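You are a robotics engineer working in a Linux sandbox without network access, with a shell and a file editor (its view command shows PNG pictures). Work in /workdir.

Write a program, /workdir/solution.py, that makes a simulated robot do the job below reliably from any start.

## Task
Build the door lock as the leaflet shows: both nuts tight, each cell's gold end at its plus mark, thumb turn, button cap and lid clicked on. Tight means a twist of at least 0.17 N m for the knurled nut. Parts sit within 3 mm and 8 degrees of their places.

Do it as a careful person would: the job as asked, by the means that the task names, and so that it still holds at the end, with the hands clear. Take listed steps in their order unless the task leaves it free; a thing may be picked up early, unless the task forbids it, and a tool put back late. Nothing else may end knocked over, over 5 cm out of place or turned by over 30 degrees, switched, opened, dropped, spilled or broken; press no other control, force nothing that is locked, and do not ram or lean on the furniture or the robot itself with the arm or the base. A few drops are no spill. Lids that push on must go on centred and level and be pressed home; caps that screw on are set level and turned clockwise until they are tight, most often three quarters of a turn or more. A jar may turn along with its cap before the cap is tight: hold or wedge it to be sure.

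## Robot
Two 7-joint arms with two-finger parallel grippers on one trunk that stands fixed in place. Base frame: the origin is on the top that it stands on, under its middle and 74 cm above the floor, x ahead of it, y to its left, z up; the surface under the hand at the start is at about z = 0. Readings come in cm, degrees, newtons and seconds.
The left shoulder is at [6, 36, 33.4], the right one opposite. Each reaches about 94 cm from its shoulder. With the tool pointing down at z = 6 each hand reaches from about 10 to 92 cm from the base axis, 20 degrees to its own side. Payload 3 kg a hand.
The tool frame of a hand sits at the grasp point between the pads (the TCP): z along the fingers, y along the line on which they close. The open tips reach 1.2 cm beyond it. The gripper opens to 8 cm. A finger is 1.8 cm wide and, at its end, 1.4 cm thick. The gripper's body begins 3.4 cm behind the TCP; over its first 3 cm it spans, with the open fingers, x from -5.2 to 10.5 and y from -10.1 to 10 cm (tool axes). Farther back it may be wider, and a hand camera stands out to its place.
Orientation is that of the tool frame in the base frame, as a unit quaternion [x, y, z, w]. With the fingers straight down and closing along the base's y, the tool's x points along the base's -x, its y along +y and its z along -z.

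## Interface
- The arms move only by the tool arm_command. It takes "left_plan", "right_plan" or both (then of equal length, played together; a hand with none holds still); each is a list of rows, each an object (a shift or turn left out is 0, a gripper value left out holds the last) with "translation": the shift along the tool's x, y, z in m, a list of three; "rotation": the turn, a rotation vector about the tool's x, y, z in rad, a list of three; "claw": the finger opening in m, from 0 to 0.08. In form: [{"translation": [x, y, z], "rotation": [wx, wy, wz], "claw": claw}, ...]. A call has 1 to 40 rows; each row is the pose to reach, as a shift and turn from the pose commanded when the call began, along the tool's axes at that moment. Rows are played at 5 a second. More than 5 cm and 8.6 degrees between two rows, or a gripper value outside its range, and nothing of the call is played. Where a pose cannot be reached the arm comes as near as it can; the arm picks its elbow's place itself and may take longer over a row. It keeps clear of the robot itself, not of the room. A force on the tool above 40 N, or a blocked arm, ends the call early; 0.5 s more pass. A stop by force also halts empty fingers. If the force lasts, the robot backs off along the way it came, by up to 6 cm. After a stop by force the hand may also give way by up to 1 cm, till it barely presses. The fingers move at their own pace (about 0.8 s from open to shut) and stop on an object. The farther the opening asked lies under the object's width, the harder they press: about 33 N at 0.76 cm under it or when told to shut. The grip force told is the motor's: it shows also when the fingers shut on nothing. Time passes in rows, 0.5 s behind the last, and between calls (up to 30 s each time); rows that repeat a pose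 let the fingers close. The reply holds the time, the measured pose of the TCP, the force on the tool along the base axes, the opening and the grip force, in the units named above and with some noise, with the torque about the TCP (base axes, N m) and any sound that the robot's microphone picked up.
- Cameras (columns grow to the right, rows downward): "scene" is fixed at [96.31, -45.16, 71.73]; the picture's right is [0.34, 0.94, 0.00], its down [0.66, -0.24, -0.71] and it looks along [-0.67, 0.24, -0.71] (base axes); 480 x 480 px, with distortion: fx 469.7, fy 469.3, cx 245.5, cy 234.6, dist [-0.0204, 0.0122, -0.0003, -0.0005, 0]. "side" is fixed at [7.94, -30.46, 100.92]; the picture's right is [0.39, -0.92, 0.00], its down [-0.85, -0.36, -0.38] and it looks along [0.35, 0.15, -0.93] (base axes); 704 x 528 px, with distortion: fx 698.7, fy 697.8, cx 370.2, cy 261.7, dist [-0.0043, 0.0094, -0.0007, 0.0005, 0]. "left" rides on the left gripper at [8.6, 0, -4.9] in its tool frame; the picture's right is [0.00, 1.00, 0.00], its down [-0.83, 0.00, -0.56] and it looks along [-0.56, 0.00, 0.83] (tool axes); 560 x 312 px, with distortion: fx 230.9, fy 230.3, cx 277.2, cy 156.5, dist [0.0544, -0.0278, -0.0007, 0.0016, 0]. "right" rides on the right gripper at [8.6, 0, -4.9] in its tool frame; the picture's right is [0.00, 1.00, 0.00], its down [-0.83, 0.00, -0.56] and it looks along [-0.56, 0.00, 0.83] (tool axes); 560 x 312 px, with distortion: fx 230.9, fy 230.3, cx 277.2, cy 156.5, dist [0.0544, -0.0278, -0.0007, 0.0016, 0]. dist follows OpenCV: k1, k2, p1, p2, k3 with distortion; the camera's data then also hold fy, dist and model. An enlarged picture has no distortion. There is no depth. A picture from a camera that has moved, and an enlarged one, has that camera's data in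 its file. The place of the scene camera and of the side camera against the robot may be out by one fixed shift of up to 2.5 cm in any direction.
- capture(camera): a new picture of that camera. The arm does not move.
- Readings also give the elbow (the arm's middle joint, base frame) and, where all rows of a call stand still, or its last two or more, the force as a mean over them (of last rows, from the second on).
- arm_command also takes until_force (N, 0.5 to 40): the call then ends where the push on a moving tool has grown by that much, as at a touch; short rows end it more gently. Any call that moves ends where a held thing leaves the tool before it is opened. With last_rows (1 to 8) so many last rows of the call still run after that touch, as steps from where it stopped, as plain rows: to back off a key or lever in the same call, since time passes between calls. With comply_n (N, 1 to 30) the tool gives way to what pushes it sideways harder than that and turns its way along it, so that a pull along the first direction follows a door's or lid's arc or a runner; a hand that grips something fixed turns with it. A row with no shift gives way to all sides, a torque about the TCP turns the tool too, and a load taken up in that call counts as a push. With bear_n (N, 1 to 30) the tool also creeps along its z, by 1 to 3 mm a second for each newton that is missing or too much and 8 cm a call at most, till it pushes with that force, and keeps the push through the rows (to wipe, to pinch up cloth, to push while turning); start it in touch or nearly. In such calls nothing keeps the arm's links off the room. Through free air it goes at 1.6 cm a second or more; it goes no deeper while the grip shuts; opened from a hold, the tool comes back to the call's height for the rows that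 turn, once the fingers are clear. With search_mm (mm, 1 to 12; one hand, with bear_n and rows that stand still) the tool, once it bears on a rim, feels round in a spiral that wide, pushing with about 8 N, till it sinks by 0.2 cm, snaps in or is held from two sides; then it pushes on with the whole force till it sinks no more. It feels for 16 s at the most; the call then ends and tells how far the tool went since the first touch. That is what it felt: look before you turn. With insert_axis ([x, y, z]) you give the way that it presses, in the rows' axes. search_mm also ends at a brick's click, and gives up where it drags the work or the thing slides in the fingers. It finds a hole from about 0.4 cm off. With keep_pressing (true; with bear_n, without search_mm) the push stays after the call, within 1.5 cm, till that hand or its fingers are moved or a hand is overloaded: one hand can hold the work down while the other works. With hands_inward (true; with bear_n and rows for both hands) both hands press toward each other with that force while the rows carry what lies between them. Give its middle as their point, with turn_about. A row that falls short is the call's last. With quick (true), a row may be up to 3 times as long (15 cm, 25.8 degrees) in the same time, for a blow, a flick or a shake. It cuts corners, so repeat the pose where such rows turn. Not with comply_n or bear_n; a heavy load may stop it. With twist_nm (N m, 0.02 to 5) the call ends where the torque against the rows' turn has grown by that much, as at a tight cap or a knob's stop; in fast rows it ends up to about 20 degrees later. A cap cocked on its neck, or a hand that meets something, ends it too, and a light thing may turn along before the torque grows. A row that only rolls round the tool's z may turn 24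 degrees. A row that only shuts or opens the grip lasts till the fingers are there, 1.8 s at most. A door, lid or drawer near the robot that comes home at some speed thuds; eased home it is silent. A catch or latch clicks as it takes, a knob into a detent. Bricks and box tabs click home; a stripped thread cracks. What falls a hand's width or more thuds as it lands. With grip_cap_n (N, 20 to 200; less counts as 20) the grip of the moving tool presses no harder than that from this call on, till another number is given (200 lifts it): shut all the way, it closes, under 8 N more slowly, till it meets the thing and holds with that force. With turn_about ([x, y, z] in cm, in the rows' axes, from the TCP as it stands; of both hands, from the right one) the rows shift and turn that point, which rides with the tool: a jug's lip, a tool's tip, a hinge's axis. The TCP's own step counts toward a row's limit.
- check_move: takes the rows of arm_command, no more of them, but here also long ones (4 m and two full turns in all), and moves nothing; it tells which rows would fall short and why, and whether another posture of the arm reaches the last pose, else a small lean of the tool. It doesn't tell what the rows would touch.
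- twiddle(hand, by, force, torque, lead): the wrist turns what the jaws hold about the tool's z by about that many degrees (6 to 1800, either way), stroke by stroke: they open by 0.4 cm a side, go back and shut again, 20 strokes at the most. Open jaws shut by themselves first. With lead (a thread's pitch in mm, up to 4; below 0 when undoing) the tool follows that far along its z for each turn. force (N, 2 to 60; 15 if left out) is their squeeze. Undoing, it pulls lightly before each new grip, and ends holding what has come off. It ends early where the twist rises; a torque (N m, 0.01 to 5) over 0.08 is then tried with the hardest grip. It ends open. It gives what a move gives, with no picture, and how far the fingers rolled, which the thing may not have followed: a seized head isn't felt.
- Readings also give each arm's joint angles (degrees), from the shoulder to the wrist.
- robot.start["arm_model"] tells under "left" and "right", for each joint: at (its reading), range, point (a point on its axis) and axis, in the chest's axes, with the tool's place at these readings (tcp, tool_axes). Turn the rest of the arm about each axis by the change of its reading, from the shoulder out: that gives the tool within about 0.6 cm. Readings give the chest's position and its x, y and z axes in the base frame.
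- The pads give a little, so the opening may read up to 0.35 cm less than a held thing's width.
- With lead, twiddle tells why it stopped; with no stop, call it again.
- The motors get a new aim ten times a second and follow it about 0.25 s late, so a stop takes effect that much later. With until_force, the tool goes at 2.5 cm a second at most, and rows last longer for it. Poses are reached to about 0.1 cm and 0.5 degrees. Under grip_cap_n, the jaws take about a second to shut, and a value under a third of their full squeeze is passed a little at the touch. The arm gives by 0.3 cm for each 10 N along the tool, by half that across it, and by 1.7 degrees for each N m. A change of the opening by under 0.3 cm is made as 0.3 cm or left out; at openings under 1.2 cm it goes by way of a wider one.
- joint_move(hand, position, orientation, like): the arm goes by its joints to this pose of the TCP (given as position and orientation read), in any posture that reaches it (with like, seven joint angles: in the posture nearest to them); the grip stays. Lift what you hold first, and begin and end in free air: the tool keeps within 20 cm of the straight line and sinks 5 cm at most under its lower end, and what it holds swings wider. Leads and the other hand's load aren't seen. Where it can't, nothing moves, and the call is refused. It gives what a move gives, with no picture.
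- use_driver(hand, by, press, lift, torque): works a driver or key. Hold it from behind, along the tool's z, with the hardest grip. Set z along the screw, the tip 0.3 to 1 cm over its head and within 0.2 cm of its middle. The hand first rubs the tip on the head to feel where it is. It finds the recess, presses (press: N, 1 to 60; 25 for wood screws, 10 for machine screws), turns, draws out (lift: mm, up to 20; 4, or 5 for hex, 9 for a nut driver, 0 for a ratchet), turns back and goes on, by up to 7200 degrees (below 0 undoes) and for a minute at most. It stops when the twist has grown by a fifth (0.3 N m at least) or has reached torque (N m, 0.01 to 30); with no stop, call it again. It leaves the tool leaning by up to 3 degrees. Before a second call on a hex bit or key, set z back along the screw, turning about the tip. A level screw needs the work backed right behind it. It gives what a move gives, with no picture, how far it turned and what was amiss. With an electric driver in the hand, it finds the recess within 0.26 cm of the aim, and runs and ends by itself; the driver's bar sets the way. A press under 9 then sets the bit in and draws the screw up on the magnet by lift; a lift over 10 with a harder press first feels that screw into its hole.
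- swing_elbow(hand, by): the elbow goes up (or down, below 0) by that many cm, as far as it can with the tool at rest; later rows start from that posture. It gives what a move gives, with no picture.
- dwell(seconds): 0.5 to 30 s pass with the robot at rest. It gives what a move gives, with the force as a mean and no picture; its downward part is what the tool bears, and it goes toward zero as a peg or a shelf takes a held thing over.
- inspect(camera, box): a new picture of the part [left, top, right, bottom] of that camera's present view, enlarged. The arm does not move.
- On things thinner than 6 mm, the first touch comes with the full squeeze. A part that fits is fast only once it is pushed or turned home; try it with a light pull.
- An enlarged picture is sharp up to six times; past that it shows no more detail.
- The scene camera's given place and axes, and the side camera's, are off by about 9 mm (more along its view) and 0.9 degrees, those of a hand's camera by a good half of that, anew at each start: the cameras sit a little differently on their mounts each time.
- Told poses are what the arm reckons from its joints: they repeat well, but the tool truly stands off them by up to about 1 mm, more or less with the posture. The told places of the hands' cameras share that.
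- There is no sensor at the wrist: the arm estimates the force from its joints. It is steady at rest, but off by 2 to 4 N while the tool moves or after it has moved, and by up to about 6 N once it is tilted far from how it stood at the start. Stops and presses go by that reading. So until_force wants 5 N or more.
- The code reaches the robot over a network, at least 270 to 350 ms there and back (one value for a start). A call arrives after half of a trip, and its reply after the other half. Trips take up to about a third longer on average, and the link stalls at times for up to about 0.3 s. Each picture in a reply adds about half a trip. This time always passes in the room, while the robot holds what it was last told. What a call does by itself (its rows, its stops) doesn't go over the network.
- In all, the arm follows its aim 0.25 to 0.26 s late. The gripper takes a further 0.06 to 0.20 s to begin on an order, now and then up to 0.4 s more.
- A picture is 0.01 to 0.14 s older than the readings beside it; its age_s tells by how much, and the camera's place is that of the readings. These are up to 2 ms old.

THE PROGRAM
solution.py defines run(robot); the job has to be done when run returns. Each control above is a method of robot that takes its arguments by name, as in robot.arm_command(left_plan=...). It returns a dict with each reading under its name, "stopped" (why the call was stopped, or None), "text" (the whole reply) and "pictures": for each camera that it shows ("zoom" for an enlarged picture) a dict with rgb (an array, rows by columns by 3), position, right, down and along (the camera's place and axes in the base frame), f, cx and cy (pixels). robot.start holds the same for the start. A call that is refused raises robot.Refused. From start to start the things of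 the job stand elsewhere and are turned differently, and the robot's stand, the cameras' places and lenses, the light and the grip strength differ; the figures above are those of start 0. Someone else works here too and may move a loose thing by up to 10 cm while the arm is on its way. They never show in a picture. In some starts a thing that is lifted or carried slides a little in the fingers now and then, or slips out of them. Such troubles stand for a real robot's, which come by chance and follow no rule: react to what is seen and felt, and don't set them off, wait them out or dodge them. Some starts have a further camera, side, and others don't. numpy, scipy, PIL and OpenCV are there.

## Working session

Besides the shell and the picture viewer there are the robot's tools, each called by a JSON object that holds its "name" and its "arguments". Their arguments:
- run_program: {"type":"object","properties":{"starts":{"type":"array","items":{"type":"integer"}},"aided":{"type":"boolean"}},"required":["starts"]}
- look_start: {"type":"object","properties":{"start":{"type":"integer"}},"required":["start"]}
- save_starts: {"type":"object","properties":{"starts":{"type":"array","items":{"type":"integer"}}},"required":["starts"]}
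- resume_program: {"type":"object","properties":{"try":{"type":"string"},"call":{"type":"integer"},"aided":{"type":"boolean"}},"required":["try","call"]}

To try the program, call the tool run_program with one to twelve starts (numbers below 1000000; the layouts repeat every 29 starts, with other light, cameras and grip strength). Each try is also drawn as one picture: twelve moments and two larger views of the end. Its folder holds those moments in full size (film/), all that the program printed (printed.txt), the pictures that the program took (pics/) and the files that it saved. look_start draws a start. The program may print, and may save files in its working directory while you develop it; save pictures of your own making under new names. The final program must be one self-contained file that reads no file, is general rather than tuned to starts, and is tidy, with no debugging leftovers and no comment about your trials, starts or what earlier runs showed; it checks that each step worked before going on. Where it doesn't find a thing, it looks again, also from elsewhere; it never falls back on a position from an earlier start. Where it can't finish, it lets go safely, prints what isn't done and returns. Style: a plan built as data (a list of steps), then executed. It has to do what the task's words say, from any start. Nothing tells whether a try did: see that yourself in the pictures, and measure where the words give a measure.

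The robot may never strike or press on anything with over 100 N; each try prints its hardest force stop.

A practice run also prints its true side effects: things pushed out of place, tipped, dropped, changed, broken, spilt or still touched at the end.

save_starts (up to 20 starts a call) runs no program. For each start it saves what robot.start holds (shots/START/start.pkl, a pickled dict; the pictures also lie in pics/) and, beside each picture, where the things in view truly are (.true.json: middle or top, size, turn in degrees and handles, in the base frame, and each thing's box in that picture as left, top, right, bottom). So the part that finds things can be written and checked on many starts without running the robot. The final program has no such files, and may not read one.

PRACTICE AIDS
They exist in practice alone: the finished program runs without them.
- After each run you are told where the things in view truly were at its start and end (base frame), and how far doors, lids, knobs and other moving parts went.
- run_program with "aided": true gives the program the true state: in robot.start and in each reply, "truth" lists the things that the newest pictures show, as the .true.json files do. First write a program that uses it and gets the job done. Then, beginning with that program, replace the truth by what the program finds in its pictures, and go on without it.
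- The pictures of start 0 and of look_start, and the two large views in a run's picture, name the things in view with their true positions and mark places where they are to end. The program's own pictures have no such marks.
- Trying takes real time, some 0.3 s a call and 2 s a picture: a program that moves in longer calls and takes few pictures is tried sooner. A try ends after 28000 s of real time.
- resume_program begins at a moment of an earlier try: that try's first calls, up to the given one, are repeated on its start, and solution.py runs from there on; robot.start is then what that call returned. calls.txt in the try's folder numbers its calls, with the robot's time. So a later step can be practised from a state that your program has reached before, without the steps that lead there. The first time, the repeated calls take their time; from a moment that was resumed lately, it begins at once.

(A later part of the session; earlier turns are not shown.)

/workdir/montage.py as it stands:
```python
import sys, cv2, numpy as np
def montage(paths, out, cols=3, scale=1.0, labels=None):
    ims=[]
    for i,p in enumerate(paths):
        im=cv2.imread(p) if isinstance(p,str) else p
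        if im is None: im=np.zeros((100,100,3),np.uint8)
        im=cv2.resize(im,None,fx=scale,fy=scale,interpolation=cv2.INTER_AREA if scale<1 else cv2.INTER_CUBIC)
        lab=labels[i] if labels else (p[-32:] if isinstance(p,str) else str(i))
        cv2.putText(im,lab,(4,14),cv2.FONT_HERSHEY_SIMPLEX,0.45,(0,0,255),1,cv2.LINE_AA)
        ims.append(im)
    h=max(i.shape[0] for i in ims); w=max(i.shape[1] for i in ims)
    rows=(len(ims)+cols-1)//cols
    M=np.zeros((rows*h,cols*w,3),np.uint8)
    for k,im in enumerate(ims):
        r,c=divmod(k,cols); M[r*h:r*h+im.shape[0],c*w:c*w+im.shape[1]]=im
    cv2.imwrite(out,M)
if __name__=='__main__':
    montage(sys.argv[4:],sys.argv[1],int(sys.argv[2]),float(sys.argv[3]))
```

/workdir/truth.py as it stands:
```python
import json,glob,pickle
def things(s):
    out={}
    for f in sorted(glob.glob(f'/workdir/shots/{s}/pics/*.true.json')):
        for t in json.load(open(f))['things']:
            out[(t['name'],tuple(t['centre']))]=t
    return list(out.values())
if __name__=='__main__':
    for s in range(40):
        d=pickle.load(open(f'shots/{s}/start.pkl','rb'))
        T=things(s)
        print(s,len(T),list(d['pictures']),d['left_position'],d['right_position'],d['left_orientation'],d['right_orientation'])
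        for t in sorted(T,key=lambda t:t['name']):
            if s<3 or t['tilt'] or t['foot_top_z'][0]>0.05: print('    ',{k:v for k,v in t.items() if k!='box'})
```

View /workdir/view/m1.png

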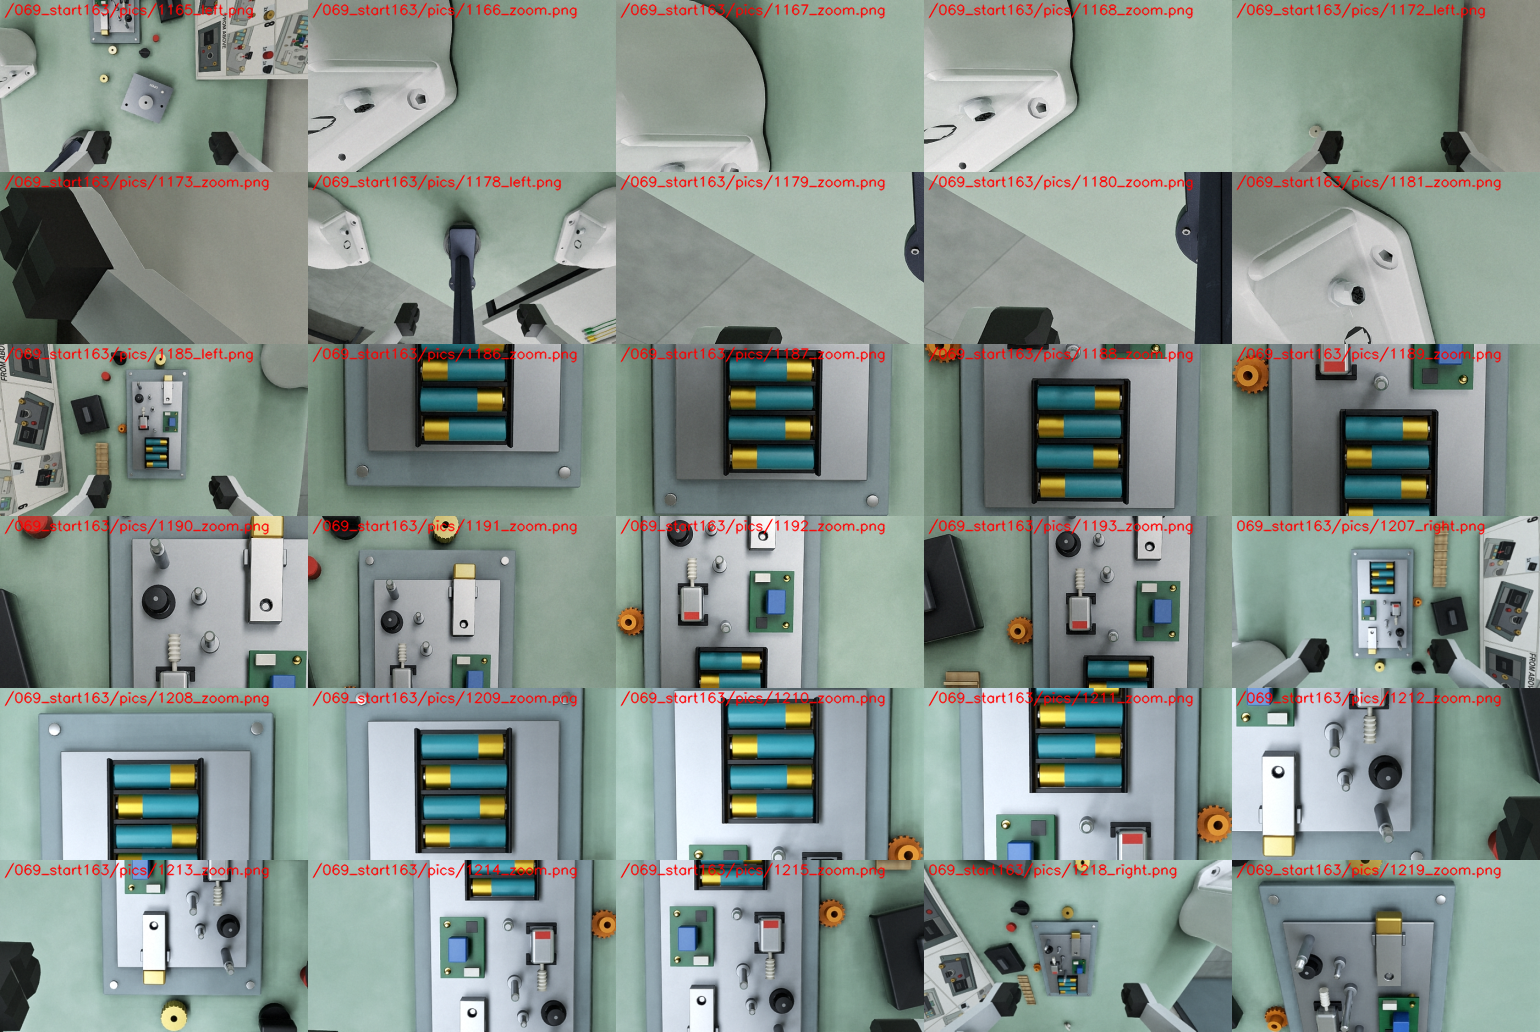

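View /workdir/view/m2.png

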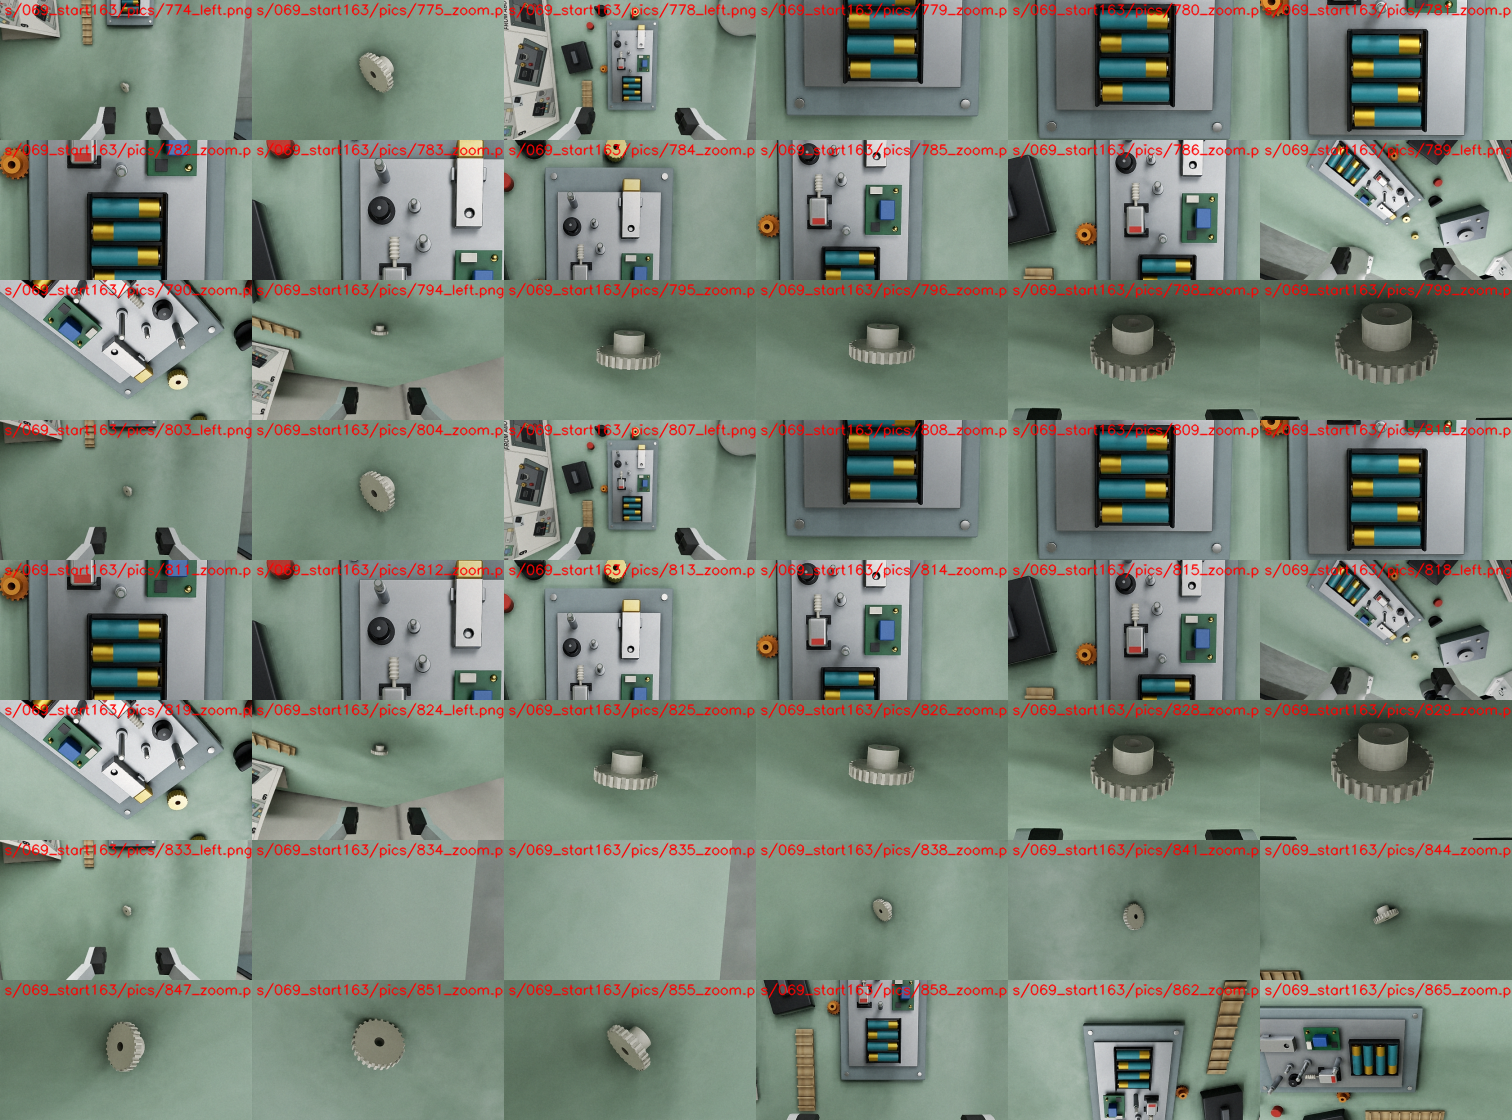

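```bash
cd /workdir; cat runs/060_start152/printed.txt | uniq -c; for r in 061 062 063 064 065 066 067; do echo == $r; ls runs/${r}_start152 | tr '\n' ' '; wc -l < runs/${r}_start152/calls.txt; cut -c1-400 runs/${r}_start152/printed.txt | head -12; done; cat exp/full.py; cat lib.py | head -60
```

```text
      1 Trouble with the board: it does not lie as it did.
      1 Trouble with the board: it is not under the hand.
      1 The lock is built.
== 061
calls.txt film film.png log.pkl pics printed.txt solution.py trace.txt 694
Stopped: enough.
Not done: nut, button cap, thumb turn, lid
== 062
calls.txt film film.png printed.txt solution.py 254
548.5 None [35.57, 1.12, 12.72] [46.2, 6.9, 3.4, 145.7, -0.8, 27.5, 11.4] [-21.64, -63.68, 49.07] [-130.6, -30.0, -3.2, 124.9, -1.7, 85.2, 1.5]
== 063
calls.txt film film.png printed.txt solution.py 255
t: 548.5
t: 549.8
== 064
calls.txt film film.png pics printed.txt solution.py 560
2.82 times; it has an f, cx and cy of its own
== 065
calls.txt film film.png printed.txt solution.py 983
t: 2061.3
left_position: [47.19, -14.81, 1.43]
left_orientation: [0.999, 0.035, 0.002, 0.0]
left_force: [0.1, -0.5, -0.3]
left_mean force: [0.15, -0.55, -0.39]
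left_ft_torque: [0.12, -0.05, 0.0]
left_gripper_width: 1.79
left_grip_force: 23.3
left_joint angles: [49.9, 45.8, 1.2, 100.5, -1.7, 33.6, -123.9]
left_elbow: [24.18, 14.19, 49.5]
right_position: [-21.54, -63.68, 49.09]
right_orientation: [0.924, 0.384, 0.0, -0.001]
== 066
calls.txt film film.png printed.txt solution.py 1037
t: 2174.4
left_position: [34.97, -18.7, 9.56]
left_orientation: [0.38, 0.925, -0.001, -0.002]
left_force: [0.3, -0.7, 2.5]
left_ft_torque: [0.14, 0.0, 0.09]
left_gripper_width: 0.0
left_grip_force: 28.0
left_joint angles: [57.7, 31.5, 4.5, 111.7, -3.5, 37.1, 19.6]
left_elbow: [17.97, 15.78, 55.98]
right_position: [-21.58, -63.7, 49.07]
right_orientation: [0.923, 0.384, 0.0, -0.001]
right_force: [0.1, -0.4, 0.8]
== 067
calls.txt film film.png printed.txt solution.py 1069
[]

_run=run
def run(robot):
    c0=_time.process_time()
    for c,p in robot.start['pictures'].items(): LOG.append(dict(call=-1-len(LOG),cam=c,box=None,pic=dict(p,rgb=cv2.imencode('.png',p['rgb'])[1]),read={a:v for a,v in robot.start.items() if a not in('pictures','arm_model')},state=None))
    try: _run(robot)
    except Exception: trace(traceback.format_exc()); print('CRASH',traceback.format_exc()[-300:])
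    save(); trace('END cpu',_time.process_time()-c0)
import glob,pickle,sys,json,time
for _f in sorted(glob.glob('/workdir/src/?_*.py')): exec(compile(open(_f).read(),_f,'exec'))
from montage import montage
from truth import things as _things
KIND={'dead bolt':BOLT,'round buzzer':BUZZER,'worm motor':MOTOR,'large gear':LARGE_GEAR,'small gear':SMALL_GEAR,'circuit board':BOARD,'lock cover':COVER,'teal cell':CELL,'knurled nut':NUT,'thumb turn':TURN,'red button cap':CAP,'battery lid':LID}
def true_pose(t):
    k=KIND[t['name']]; T=pose((*t['centre'][:2],t['centre'][2]-t['size'][2]/2 if t['centre'][2]-t['size'][2]/2>.12 else 0),t['yaw'])
    return T@shift(-1.22+.1) if k is MOTOR else T
def true_things(s):
    th=_things(s); th=th.values() if isinstance(th,dict) else th
    return [(KIND[t['name']],true_pose(t)) for t in th if t['name'] in KIND]
def start(s): return pickle.load(open(f'/workdir/shots/{s}/start.pkl','rb'))
def overlay(pic,solids,T,hiding=(),k=1,gain=.7,im=None,colour=(255,0,255)):
    if im is None: im=cv2.resize((255*(pic.rgb[...,::-1]/255.)**gain).astype('u1'),None,fx=k,fy=k,interpolation=cv2.INTER_CUBIC)
    P,n=outline(pic,solids,T,hiding)
    for p in pic.project(apply(T,P)): cv2.circle(im,(int(((p[0]+.5)*k-.5)*16),int(((p[1]+.5)*k-.5)*16)),9,colour,-1,cv2.LINE_AA,4)
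    return im
KINDS={k.name:k for k in (BASE,CELL,BUZZER,BOLT,BOARD,MOTOR,LARGE_GEAR,SMALL_GEAR,COVER,NUT,CAP,TURN,LID,RACK)}
def load(run):
    L=pickle.load(open(glob.glob(f'/workdir/runs/{run:03d}_*/log.pkl' if isinstance(run,int) else f'/workdir/runs/{run}/log.pkl')[0],'rb')); out={}
    for e in L: out[e['call']]=e
    return out
def pic(e,mount=None):
    p=Picture(dict(e['pic'],rgb=cv2.imdecode(e['pic']['rgb'],1)))
    if e['cam'] in HANDS: p.tool=p.told@inv(MOUNT); p.tool[:3,3]=e['read'][e['cam']+'_position']; p.at=p.tool@MOUNT@(mount if mount is not None else e['state']['mount'][e['cam']] if e['state'] else np.eye(4)); p.opening=e['read'][e['cam']+'_gripper_width']
    return p
def lie(n,v): return KINDS[n].perched(np.array(v)) if isinstance(v,list) else KINDS[n].lies[v]
def state(e): return [Thing(lie(n,v[0] if v else 0),T,f) for n,T,f,*v in e['state']['things']]
def draw(e,k=1,mount=None):
    p=pic(e,mount); th=[t for t in state(e)]; im=None; F=placed(finger_solids(p.opening),p.tool) if e['cam'] in HANDS else []
    for t in th: im=overlay(p,t.kind.solids,t.at,[s for u in th if u is not t and norm(u.xy-t.xy)<20 for s in u.solids]+F,k,im=im)
    return overlay(p,finger_marks(p.opening),p.tool,(),k,im=im,colour=(0,255,255)) if F else im
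def trace(*a): pass
def scene(e):
    """Room, Bench, Planner as at a logged picture"""
    room=Room(); b=Bench(state(e)); T=e['state']['tall']
    for h in HANDS: room.posture[h]=np.array(e['read'][f'{h}_joint angles'],float)*SENSE[h]
    room.furnish(b.first(BASE).at,LEAFLET_STAND.moved(T)); b.fixed=np.array([p for p in room.tall[0].skin(.5) if p[2]<7])
    return room,b,Planner(room,b)
```

```bash
cd /workdir; cat runs/0{56,57,58,59,60,68,69}_*/printed.txt 2>/dev/null | sed 's/\(left\|right\) //' | sort | uniq -c | sort -rn | head -70; cat summ.py; cat where.py
```

```text
     51 Trouble with the large gear: the hand was stopped.
     43 The lock is built.
     18 Trouble with the motor: it does not lie as it did.
     16 Trouble with the cell: the fingers did not get it right.
     13 Trouble with the cell: it is not under the hand.
      9 Trouble with the cell: the hand met something.
      8 Trouble with the thumb turn: the hand did not get where it was sent.
      6 Trouble with the cell: the arm was stopped on its way.
      5 Trouble with the motor: the hand was stopped.
      5 Trouble with the bolt: the hand was stopped.
      5 Trouble with the board: it does not lie as it did.
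      4 Trouble with the cell: the hand was stopped.
      4 Trouble with the buzzer: the arm was stopped on its way.
      3 Trouble with the motor: the arm was stopped on its way.
      3 Trouble with the large gear: the arm was stopped on its way.
      3 Trouble with the cell: it does not lie as it did.
      2 Trouble with the small gear: the hand met something.
      2 Trouble with the nut: the arm was stopped on its way.
      2 Trouble with the nut: it is not under the hand.
      2 Trouble with the large gear: the hand did not get where it was sent.
      2 Trouble with the large gear: it is not under the hand.
      2 Trouble with the cover: the hand was stopped.
      2 Trouble with the cell: it is not in its seat.
      2 Trouble with the cell: it is not fast.
      2 Trouble with the bolt: it is not under the hand.
      2 Trouble with the bolt: it does not lie as it did.
      1 round it [([35.0, -18.7, 7.3], 135.0, 0)] [ 34.98 -18.74   8.22] -45 3.01 1 [ 2.9 -0.3  0.3]
      1 released [([35.0, -18.7, 7.3], 135.0, 0)] [ 34.97 -18.66   8.23] -45 1.82 1 [2.1 0.2 0.3]
      1 released [([35.0, -18.7, 7.3], 135.0, 0)] [ 34.96 -18.66   8.2 ] -55 1.82 1 [ 1.2 -0.1  1.3]
      1 released [([35.0, -18.7, 7.3], 135.0, 0)] [ 34.95 -18.66   8.23] -45 1.82 1 [ 1.1 -1.1 -2.1]
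      1 released [([35.0, -18.7, 7.3], 135.0, 0)] [ 34.92 -18.66   8.24] -35 1.82 1 [ 2.9 -1.4 -0.7]
      1 pressing [([35.0, -18.7, 7.3], 135.0, 0)] [ 34.99 -18.69   9.56] -45 0.0 1 [1.6 0.5 2. ]
      1 pressed [([35.0, -18.7, 7.3], 135.0, 0)] [ 34.97 -18.68   9.96] -45 0.0 1 [0.8 0.3 0.1]
      1 gripped 10 [([35.0, -18.7, 7.3], 135.0, 0)] [ 34.95 -18.66   8.21] -54 1.12 1 [2.5 1.8 2.9]
      1 gripped 0 [([35.0, -18.7, 7.3], 135.0, 0)] [ 34.97 -18.66   8.24] -45 0.83 1 [2.4 0.5 0.5]
      1 gripped 0 [([35.0, -18.7, 7.3], 135.0, 0)] [ 34.95 -18.66   8.23] -45 0.83 1 [ 1.2 -0.8 -1.8]
      1 gripped -10 [([35.0, -18.7, 7.3], 135.0, 0)] [ 34.94 -18.65   8.23] -36 1.12 1 [4.  1.  0.3]
      1 before [([35.0, -18.8, 7.4], 135.0, 0)] [ 34.97 -18.69  10.03] -45 0.0 0 [ 1.  -1.2 -0.8]
      1 away [([35.0, -18.7, 7.3], 135.0, 0)] [ 34.95 -18.64  10.01] -45 1.82 1 [0.  0.7 0. ]
      1 [-0.25  0.35  0.37]
      1 [-0.17  0.46 -0.41]
      1 [-0.05  0.33  0.01]
      1 [ 0.09  0.15 -0.02]
      1 Trouble with the thumb turn: the arm was stopped on its way.
      1 Trouble with the small gear: it does not lie as it did.
      1 Trouble with the nut: it does not lie as it did.
      1 Trouble with the motor: the hand met something.
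      1 Trouble with the motor: joint_move was refused: it found no way there; nothing moved.
      1 Trouble with the motor: it lies askew in the fingers.
      1 Trouble with the lid: it does not lie as it did.
      1 Trouble with the cover: the arm was stopped on its way.
      1 Trouble with the cell: there is no room for the fingers.
      1 Trouble with the buzzer: there is no room for the fingers.
      1 Trouble with the buzzer: the hand was stopped.
      1 Trouble with the buzzer: the hand met something.
      1 Trouble with the buzzer: the hand did not get where it was sent.
      1 Trouble with the button cap: there is no room for the fingers.
      1 Trouble with the board: the hand was stopped.
      1 Trouble with the board: it is not under the hand.
      1 Trouble with the board: it does not go into its seat.
      1 Stopped: the motor could not be fitted.
      1 Stopped: the large gear could not be fitted.
      1 Stopped: no hand can take the bolt.
      1 Not done: motor, large gear, small gear, cover, nut, nut, button cap, thumb turn, lid
      1 Not done: large gear, small gear, cover, nut, nut, button cap, thumb turn, lid
      1 Not done: bolt, board, motor, large gear, small gear, cover, nut, nut, button cap, thumb turn, lid
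import sys,glob,re,collections
for d in sorted(glob.glob(f'/workdir/runs/{int(sys.argv[1]):03d}_*')):
    try: T=open(d+'/trace.txt').read().splitlines()
    except FileNotFoundError: print(d,'no trace'); continue
    out=[]
    for l in T:
        m=re.match(r'(\d+): *(.*)',l)
        if not m: continue
        c,t=m.groups()
        if t.startswith('== '): w=re.match(r'== (.*) (direct|relay|righting|clearing|nudging) (\w)',t); out.append({'direct':'','relay':'>','righting':'^','clearing':'v','nudging':'~'}[w[2]]+w[1].replace('large ','L').replace('small ','S').replace('button ','').replace('thumb ','')+'@'+c*(w[2]=='righting'))
        elif t.startswith('!! ') and 'can look there' not in t: out.append(f'[{c} {t[12:60]}]')
        elif t.startswith('DROPPED'): out.append(f'[{t[:90]}]')
        elif t.startswith('>>') and ('thud' in t or 'crack' in t or 'passed its limit' in t): out.append(f'[{c} '+(re.search(r'thud|crack|limit at \d+ N',t)[0])+']')
        elif t.startswith('screwed'): out.append('s'+t.split()[1][:-3])
        elif t.startswith(('END','Traceback')): out.append(f'{c}:{t[:14]}')
    print(d.split('/')[-1],re.sub(r'cell cell|buzzer bolt board motor Lgear Sgear cover|cap turn lid',lambda m:{'cell cell':'cc','cap turn lid':'ctl'}.get(m[0],'BBBMLSC'),re.sub(r'>(\w+) \1',r'\1',' '.join(out).replace('@ ',' '))).replace('it is not under the hand','gone').replace('it does not lie as it did','moved'),'|',open(d+'/printed.txt').read().strip().splitlines()[-1][:80])
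"""where.py run first last: the hand camera's place at each picture, with the calls between"""
import sys,glob,json,os,numpy as np
run,a,b=sys.argv[1],int(sys.argv[2]),int(sys.argv[3]); last=None
for f in sorted(glob.glob(f'runs/{run}/pics/*.json'),key=lambda f:int(os.path.basename(f).split('_')[0])):
    k=int(os.path.basename(f).split('_')[0]); j=json.load(open(f)); p=np.round(j['position']).astype(int).tolist()
    if a<=k<=b and p!=last: print(os.path.basename(f)[:-5].replace('_zoom','z'),p,end='; ')
    last=p
```

```bash
cd /workdir; for f in runs/*/trace.txt; do grep -n -B1 "passed its limit" $f | grep -v '^--' | sed "s#^#$(echo $f | cut -d/ -f2) #" | cut -c1-230; done | tail -80; cat exp/spike.py
```

```text
015_start0 110:141:    >> arm_command None stopped in row 4 (left hand): the force on the tool passed its limit at 40 N (the readings are from after the stop); the commanded pose is now the measured one
015_start0 225-384: down True [0.06 -0.05 0.30] [0.10 -0.50 1.00]
015_start0 226:385:    >> arm_command None stopped in row 3 (right hand): the force on the tool passed its limit at 61 N (the readings are from after the stop); the commanded pose is now the measured one
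015_start0 228-386: in hand [0.24 -0.00 -0.29 0.01 0.00 -0.03] 1.00 [0.24 -0.00 -0.29 0.26 -0.01 0.11] 0.99 2.09
015_start0 229:388:    >> twiddle None the force on the tool passed its limit at 59 N (the readings are from after the stop); the commanded pose is now the measured one
015_start0 230-388: twiddle [-0.08 -0.12 0.61] 41.00 1 [-1.50 -0.60 4.50] 1.93 0
015_start0 231:390:    >> twiddle None the force on the tool passed its limit at 54 N (the readings are from after the stop); the commanded pose is now the measured one
015_start0 232-390: twiddle [-0.11 -0.11 0.59] 11.00 1 [1.20 -1.70 0.00] 1.93 0
015_start0 233:392:    >> twiddle None the force on the tool passed its limit at 40 N (the readings are from after the stop); the commanded pose is now the measured one
015_start0 234-392: twiddle [-0.11 -0.11 0.59] 0.00 0 [-0.10 -1.40 -1.80] 1.93 0
015_start0 235:394:    >> twiddle None the force on the tool passed its limit at 47 N (the readings are from after the stop); the commanded pose is now the measured one
015_start0 263-441: twiddle [-0.04 -0.19 0.07] 720.00 5 [0.30 -0.80 -0.40] 3.22 0
015_start0 264:443:    >> twiddle None the force on the tool passed its limit at 105 N (the readings are from after the stop); the commanded pose is now the measured one
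015_start1 124-191: touch [0.02 -0.06 0.60] [1.00 -1.00 0.20]
015_start1 125:192:    >> arm_command None stopped in row 4 (left hand): the force on the tool passed its limit at 40 N (the readings are from after the stop); the commanded pose is now the measured one
015_start16 128-167: touch [-0.02 0.01 0.46] [-0.70 -1.00 0.00]
015_start16 129:168:    >> arm_command None stopped in row 4 (right hand): the force on the tool passed its limit at 40 N (the readings are from after the stop); the commanded pose is now the measured one
015_start2 149-155: touch [0.08 -0.00 0.48] [0.80 -0.10 0.80]
015_start2 150:156:    >> arm_command None stopped in row 4 (left hand): the force on the tool passed its limit at 41 N (the readings are from after the stop); the commanded pose is now the measured one
015_start3 123-133: touch [0.03 -0.07 0.68] [0.80 -0.40 -0.90]
015_start3 124:134:    >> arm_command None stopped in row 4 (left hand): the force on the tool passed its limit at 40 N (the readings are from after the stop); the commanded pose is now the measured one
015_start5 162-185: touch [0.07 -0.00 0.67] [-0.10 -0.30 0.80]
015_start5 163:186:    >> arm_command None stopped in row 5 (left hand): the force on the tool passed its limit at 64 N (the readings are from after the stop); the commanded pose is now the measured one
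015_start5 174-209: touch [-0.05 -0.02 0.68] [-1.10 -0.30 2.90]
015_start5 175:210:    >> arm_command None stopped in row 5 (left hand): the force on the tool passed its limit at 61 N (the readings are from after the stop); the commanded pose is now the measured one
015_start5 195-250: touch [-0.04 0.00 0.57] [-0.80 0.50 -0.70]
015_start5 196:251:    >> arm_command None stopped in row 3 (right hand): the force on the tool passed its limit at 50 N (the readings are from after the stop); the commanded pose is now the measured one
016_start5 1:22:    >> joint_move None stopped (left hand): the force on the tool passed its limit at 96 N (the readings are from after the stop); the commanded pose is now the measured one
020_start1 81-94: down True [0.04 0.03 0.21] [-0.20 1.10 1.30] TRUE [-0.01 0.10 -0.21] 0 tilt 7
020_start1 82:98:    >> arm_command None stopped in row 19 (left hand): the force on the tool passed its limit at 40 N (the readings are from after the stop); the commanded pose is now the measured one
020_start6 164-221: down True [-0.03 0.00 0.19] [-0.60 1.50 1.50] TRUE [-0.10 0.12 -0.23] 0 tilt 7
020_start6 165:225:    >> arm_command None stopped in row 19 (right hand): the force on the tool passed its limit at 40 N (the readings are from after the stop); the commanded pose is now the measured one
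021_start8 247-302: near [-0.11 -0.01 -0.03 -0.00 -0.01 -0.10] 0.74 TRUE [0.05 0.06 -0.08] -0 tilt 0
021_start8 248:304:    >> arm_command None stopped in row 1 (left hand): the force on the tool passed its limit at 40 N (the readings are from after the stop); the commanded pose is now the measured one
025_start1 152-225: down False [-0.01 0.01 0.04] [-1.00 0.80 3.70] TRUE [0.00 0.02 -0.11] -5 tilt 2
025_start1 153:227:    >> arm_command None stopped in row 2 (left hand): the force on the tool passed its limit at 95 N (the readings are from after the stop); the commanded pose is now the measured one
025_start9 88-115: down True [-0.02 -0.01 0.27] [0.50 0.10 -0.30] TRUE [-0.02 0.26 -0.26] -0 tilt 0
025_start9 89:119:    >> arm_command None stopped in row 21 (left hand): the force on the tool passed its limit at 40 N (the readings are from after the stop); the commanded pose is now the measured one
030_start7 93-126: down True [0.00 -0.00 0.22] [0.10 -2.20 2.90] TRUE [0.02 -0.05 -0.35] 0 tilt 7
030_start7 94:131:    >> arm_command None stopped in row 22 (left hand): the force on the tool passed its limit at 49 N (the readings are from after the stop); the commanded pose is now the measured one
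030_start7 105-150: down True [0.00 0.04 0.21] [1.00 0.20 3.00] TRUE [-0.10 0.05 -0.26] 0 tilt 0
030_start7 106:155:    >> arm_command None stopped in row 22 (left hand): the force on the tool passed its limit at 98 N (the readings are from after the stop); the commanded pose is now the measured one
033_start16 105-169: pressed [0.04 -0.06 0.18] [3.80 0.20 2.50] 0 TRUE [0.06 0.05 -0.36] 3 tilt 21
033_start16 106:172:    >> arm_command None stopped in row 13 (left hand): the force on the tool passed its limit at 40 N (the readings are from after the stop); the commanded pose is now the measured one
033_start8 147-237: pressed [-0.09 0.10 0.27] [-0.40 0.30 1.40] 0 TRUE [-0.08 -0.08 -0.41] 3 tilt 34
033_start8 148:240:    >> arm_command None stopped in row 18 (right hand): the force on the tool passed its limit at 40 N (the readings are from after the stop); the commanded pose is now the measured one
033_start8 209-389: near [-0.04 0.04 -0.03 -0.00 -0.00 -0.24] 0.99 TRUE [0.03 -0.10 -0.03] -3 tilt 0
033_start8 210:390:    >> arm_command None stopped in row 6 (left hand): the force on the tool passed its limit at 40 N (the readings are from after the stop); the commanded pose is now the measured one
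033_start8 211:390:    !! trouble: the hand met something stops so far: 2, the hardest at 40 N | stopped in row 6 (left hand): the force on the tool passed its limit at 40 N (the readings are from after the stop); the commanded po
039_start40 96-113: pressed [0.02 0.20 0.17] [-0.30 1.40 4.40] 0 TRUE [-0.08 0.02 -0.22] -0 tilt 13
039_start40 97:116:    >> arm_command None stopped in row 16 (left hand): the force on the tool passed its limit at 40 N (the readings are from after the stop); the commanded pose is now the measured one
039_start44 339-759: down True [0.08 0.00 0.17] [1.00 -0.80 -0.20] TRUE [-0.01 0.04 -0.18] 7 tilt 0
039_start44 340:760:    >> arm_command None stopped in row 3 (right hand): the force on the tool passed its limit at 44 N (the readings are from after the stop); the commanded pose is now the measured one
039_start44 341-760:    !! trouble: the right hand was stopped
039_start44 342:762:    >> arm_command None stopped in row 4 (right hand): the force on the tool passed its limit at 44 N (the readings are from after the stop); the commanded pose is now the measured one
039_start44 494-1206: host [-0.09 0.13 -0.06 0.01 -0.00 0.13] 0.63
039_start44 495:1207:    >> arm_command None stopped in row 4 (left hand): the force on the tool passed its limit at 40 N (the readings are from after the stop); the commanded pose is now the measured one
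039_start46 311-793: host [-0.07 0.01 -0.05 0.00 -0.00 0.20] 0.76
039_start46 312:794:    >> arm_command None stopped in row 4 (left hand): the force on the tool passed its limit at 47 N (the readings are from after the stop); the commanded pose is now the measured one
040_start61 132-223: pressed [-0.01 -0.04 0.18] [-0.50 -2.00 1.10] 0 TRUE [-0.17 -0.00 -0.33] -4 tilt 35
040_start61 133:226:    >> arm_command None stopped in row 19 (left hand): the force on the tool passed its limit at 49 N (the readings are from after the stop); the commanded pose is now the measured one
040_start63 116-151: pressed [-0.16 0.13 0.17] [0.60 -0.60 0.50] 0 TRUE [-0.05 0.15 -0.38] -1 tilt 15
040_start63 117:154:    >> arm_command None stopped in row 18 (left hand): the force on the tool passed its limit at 40 N (the readings are from after the stop); the commanded pose is now the measured one
041_start60 124-234: pressed [0.12 -0.04 0.10] [2.80 -0.10 2.50] 0 TRUE [0.04 0.22 -0.31] 0 tilt 13
041_start60 125:237:    >> arm_command None stopped in row 17 (left hand): the force on the tool passed its limit at 40 N (the readings are from after the stop); the commanded pose is now the measured one
041_start70 162-319: near [0.04 -0.05 -0.03 0.00 0.00 0.00] 1.00 TRUE [-0.01 0.02 -0.08] -3 tilt 0
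041_start70 163:321:    >> arm_command None stopped in row 1 (left hand): the force on the tool passed its limit at 142 N (the readings are from after the stop); the commanded pose is now the measured one
047_start74 74-96: pressed [0.07 -0.03 0.21] [-2.20 2.70 2.50] 0 TRUE [0.11 0.06 -0.35] 3 tilt 29
047_start74 75:99:    >> arm_command None stopped in row 15 (left hand): the force on the tool passed its limit at 40 N (the readings are from after the stop); the commanded pose is now the measured one
047_start74 164-284: down True [-0.19 -0.09 0.39] [-1.90 2.10 1.40] TRUE [0.07 -0.13 -0.33] -0 tilt 34
047_start74 165:285:    >> arm_command None stopped in row 3 (left hand): the force on the tool passed its limit at 50 N (the readings are from after the stop); the commanded pose is now the measured one
047_start76 127-224: pressed [-0.00 -0.07 0.19] [0.80 -1.80 1.50] 0 TRUE [-0.22 -0.06 -0.39] 2 tilt 30
047_start76 128:227:    >> arm_command None stopped in row 18 (left hand): the force on the tool passed its limit at 65 N (the readings are from after the stop); the commanded pose is now the measured one
047_start78 139-194: near [-0.04 0.00 -0.01 0.00 0.00 -0.28] 0.91 TRUE [0.02 -0.10 -0.01] -0 tilt 0
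047_start78 140:195:    >> arm_command None stopped in row 6 (left hand): the force on the tool passed its limit at 44 N (the readings are from after the stop); the commanded pose is now the measured one
047_start78 141:195:    !! trouble: the hand met something stops so far: 1, the hardest at 44 N | stopped in row 6 (left hand): the force on the tool passed its limit at 44 N (the readings are from after the stop); the commanded p
057_start86 213-350: pressed [-0.06 0.03 0.54] [1.20 0.50 2.70] 0 TRUE [-0.04 0.22 -0.57] -0 tilt 11
057_start86 214:352:    >> arm_command None stopped in row 19 (left hand): the force on the tool passed its limit at 50 N (the readings are from after the stop); the commanded pose is now the measured one
057_start87 127-179: down True [-0.04 -0.03 0.26] [1.00 0.40 0.50] TRUE [-0.06 0.12 -0.33] 0 tilt 44
057_start87 128:185:    >> arm_command None stopped in row 17 (left hand): the force on the tool passed its limit at 40 N (the readings are from after the stop); the commanded pose is now the measured one

def run(robot):
    def show(r): print(r['stopped'], r['left_position'], r['left_force'], r['left_ft_torque'], r['left_gripper_width'], r['left_grip_force'], r.get('heard'))
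    show(robot.start); r=robot.dwell(seconds=0.5); show(r)
    for cam in ('scene','side'):
        try: d=robot.capture(camera=cam)['pictures'][cam]
        except Exception as e: print(cam,e); continue
        p=Picture(d); u,v=p.project(np.array(r['left_position'])+[0,0,3]); cv2.imwrite(f'{cam}0.png',p.rgb[...,::-1])
        cv2.imwrite(f'{cam}1.png',robot.inspect(camera=cam,box=[int(u-60),int(v-60),int(u+60),int(v+60)])['pictures']['zoom']['rgb'][...,::-1])
    r=robot.arm_command(left_plan=[{'claw':0.0}]); show(r); print(r['text'][-600:])
    show(robot.dwell(seconds=0.5))
```

```bash
cd /workdir; for r in 062 063 064 065 066 067; do echo == $r; cat runs/${r}_start152/solution.py | tail -25 | cut -c1-220; echo --; cat runs/${r}_start152/printed.txt | cut -c1-250 | tail -32; done
```

```text
== 062
def run(robot):
    s = robot.start
    print(s['t'], s.get('stopped'), s['left_position'], s['left_joint angles'], s['right_position'], s['right_joint angles'])
--
548.5 None [35.57, 1.12, 12.72] [46.2, 6.9, 3.4, 145.7, -0.8, 27.5, 11.4] [-21.64, -63.68, 49.07] [-130.6, -30.0, -3.2, 124.9, -1.7, 85.2, 1.5]
== 063
def run(robot):
    print(' | '.join(l for l in robot.start['text'].split('\n') if 'stop' in l or l.startswith('t:'))[:600] or 'no line on stops')
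    print(' | '.join(l for l in robot.dwell(seconds=0.5)['text'].split('\n') if 'stop' in l or l.startswith('t:'))[:600])
--
t: 548.5
t: 549.8
== 064
def run(robot):
    print(robot.start['text'][:1500])
--
2.82 times; it has an f, cx and cy of its own
== 065
def run(robot):
    print(robot.start['text'][:1800])
    print(robot.dwell(seconds=0.5)['text'][:1800])
--
right_orientation: [0.924, 0.384, 0.0, -0.001]
right_force: [0.5, 0.1, 0.2]
right_mean force: [0.53, 0.07, 0.27]
right_ft_torque: [0.1, 0.04, 0.03]
right_gripper_width: 3.25
right_grip_force: 0.2
right_joint angles: [-130.7, -30.2, -3.1, 125.1, -1.7, 85.0, 1.6]
right_elbow: [11.39, -29.09, 64.9]
left joints allow a turn about the tool's z of: [110.0, -280.0]
chest position: [0.0, -0.01, 33.41]
chest axes: [[1.0, 0.0, 0.0], [0.0, 1.0, 0.0], [0.0, 0.0, 1.0]]
t: 2062.7
left_position: [47.19, -14.81, 1.43]
left_orientation: [0.999, 0.035, 0.002, 0.0]
left_force: [0.3, -0.5, -0.2]
left_mean force: [0.15, -0.54, -0.32]
left_ft_torque: [0.11, -0.03, 0.0]
left_gripper_width: 1.79
left_grip_force: 23.7
left_joint angles: [49.9, 45.8, 1.2, 100.5, -1.7, 33.6, -123.9]
left_elbow: [24.18, 14.19, 49.5]
right_position: [-21.54, -63.67, 49.09]
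right_orientation: [0.924, 0.384, 0.0, -0.001]
right_force: [0.7, 0.1, 0.5]
right_mean force: [0.54, 0.07, 0.29]
right_ft_torque: [0.1, 0.05, 0.03]
right_gripper_width: 3.25
right_grip_force: 0.1
right_joint angles: [-130.7, -30.2, -3.1, 125.1, -1.7, 85.0, 1.6]
right_elbow: [11.39, -29.09, 64.9]
chest position: [0.0, -0.01, 33.41]
chest axes: [[1.0, 0.0, 0.0], [0.0, 1.0, 0.0], [0.0, 0.0, 1.0]]
== 066
def run(robot):
    print(robot.start['text'][:1800])
    print(robot.dwell(seconds=0.5)['text'][:1800])
--
right_orientation: [0.923, 0.384, 0.0, -0.001]
right_force: [0.1, -0.4, 0.8]
right_ft_torque: [0.14, -0.09, -0.02]
right_gripper_width: 3.25
right_grip_force: 0.1
right_joint angles: [-130.6, -30.2, -3.2, 125.1, -1.7, 85.0, 1.7]
right_elbow: [11.28, -28.99, 64.88]
left joints allow a turn about the tool's z of: [260.0, -130.0]
chest position: [0.0, -0.01, 33.41]
chest axes: [[1.0, 0.0, 0.0], [0.0, 1.0, 0.0], [0.0, 0.0, 1.0]]
stopped in row 24 (left hand): the force on the tool changed by as much as was asked; the commanded pose now lies on the row's line, as far along as the tool got
t: 2175.8
left_position: [34.97, -18.7, 9.57]
left_orientation: [0.38, 0.925, -0.001, -0.002]
left_force: [0.4, -0.9, 1.5]
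left_mean force: [0.39, -0.75, 1.71]
left_ft_torque: [0.15, 0.0, 0.09]
left_gripper_width: 0.0
left_grip_force: 28.3
left_joint angles: [57.7, 31.5, 4.5, 111.7, -3.5, 37.1, 19.6]
left_elbow: [17.97, 15.79, 56.1]
right_position: [-21.58, -63.69, 49.07]
right_orientation: [0.923, 0.384, 0.0, -0.001]
right_force: [0.0, -0.3, 0.6]
right_mean force: [0.01, -0.31, 0.77]
right_ft_torque: [0.14, -0.1, -0.02]
right_gripper_width: 3.25
right_grip_force: 0.0
right_joint angles: [-130.6, -30.2, -3.2, 125.1, -1.7, 85.0, 1.7]
right_elbow: [11.28, -28.99, 64.88]
chest position: [0.0, -0.01, 33.41]
chest axes: [[1.0, 0.0, 0.0], [0.0, 1.0, 0.0], [0.0, 0.0, 1.0]]
== 067
def run(robot):
    print([l for l in robot.dwell(seconds=0.5)['text'].split('\n') if 'stop' in l])
--
[]
```

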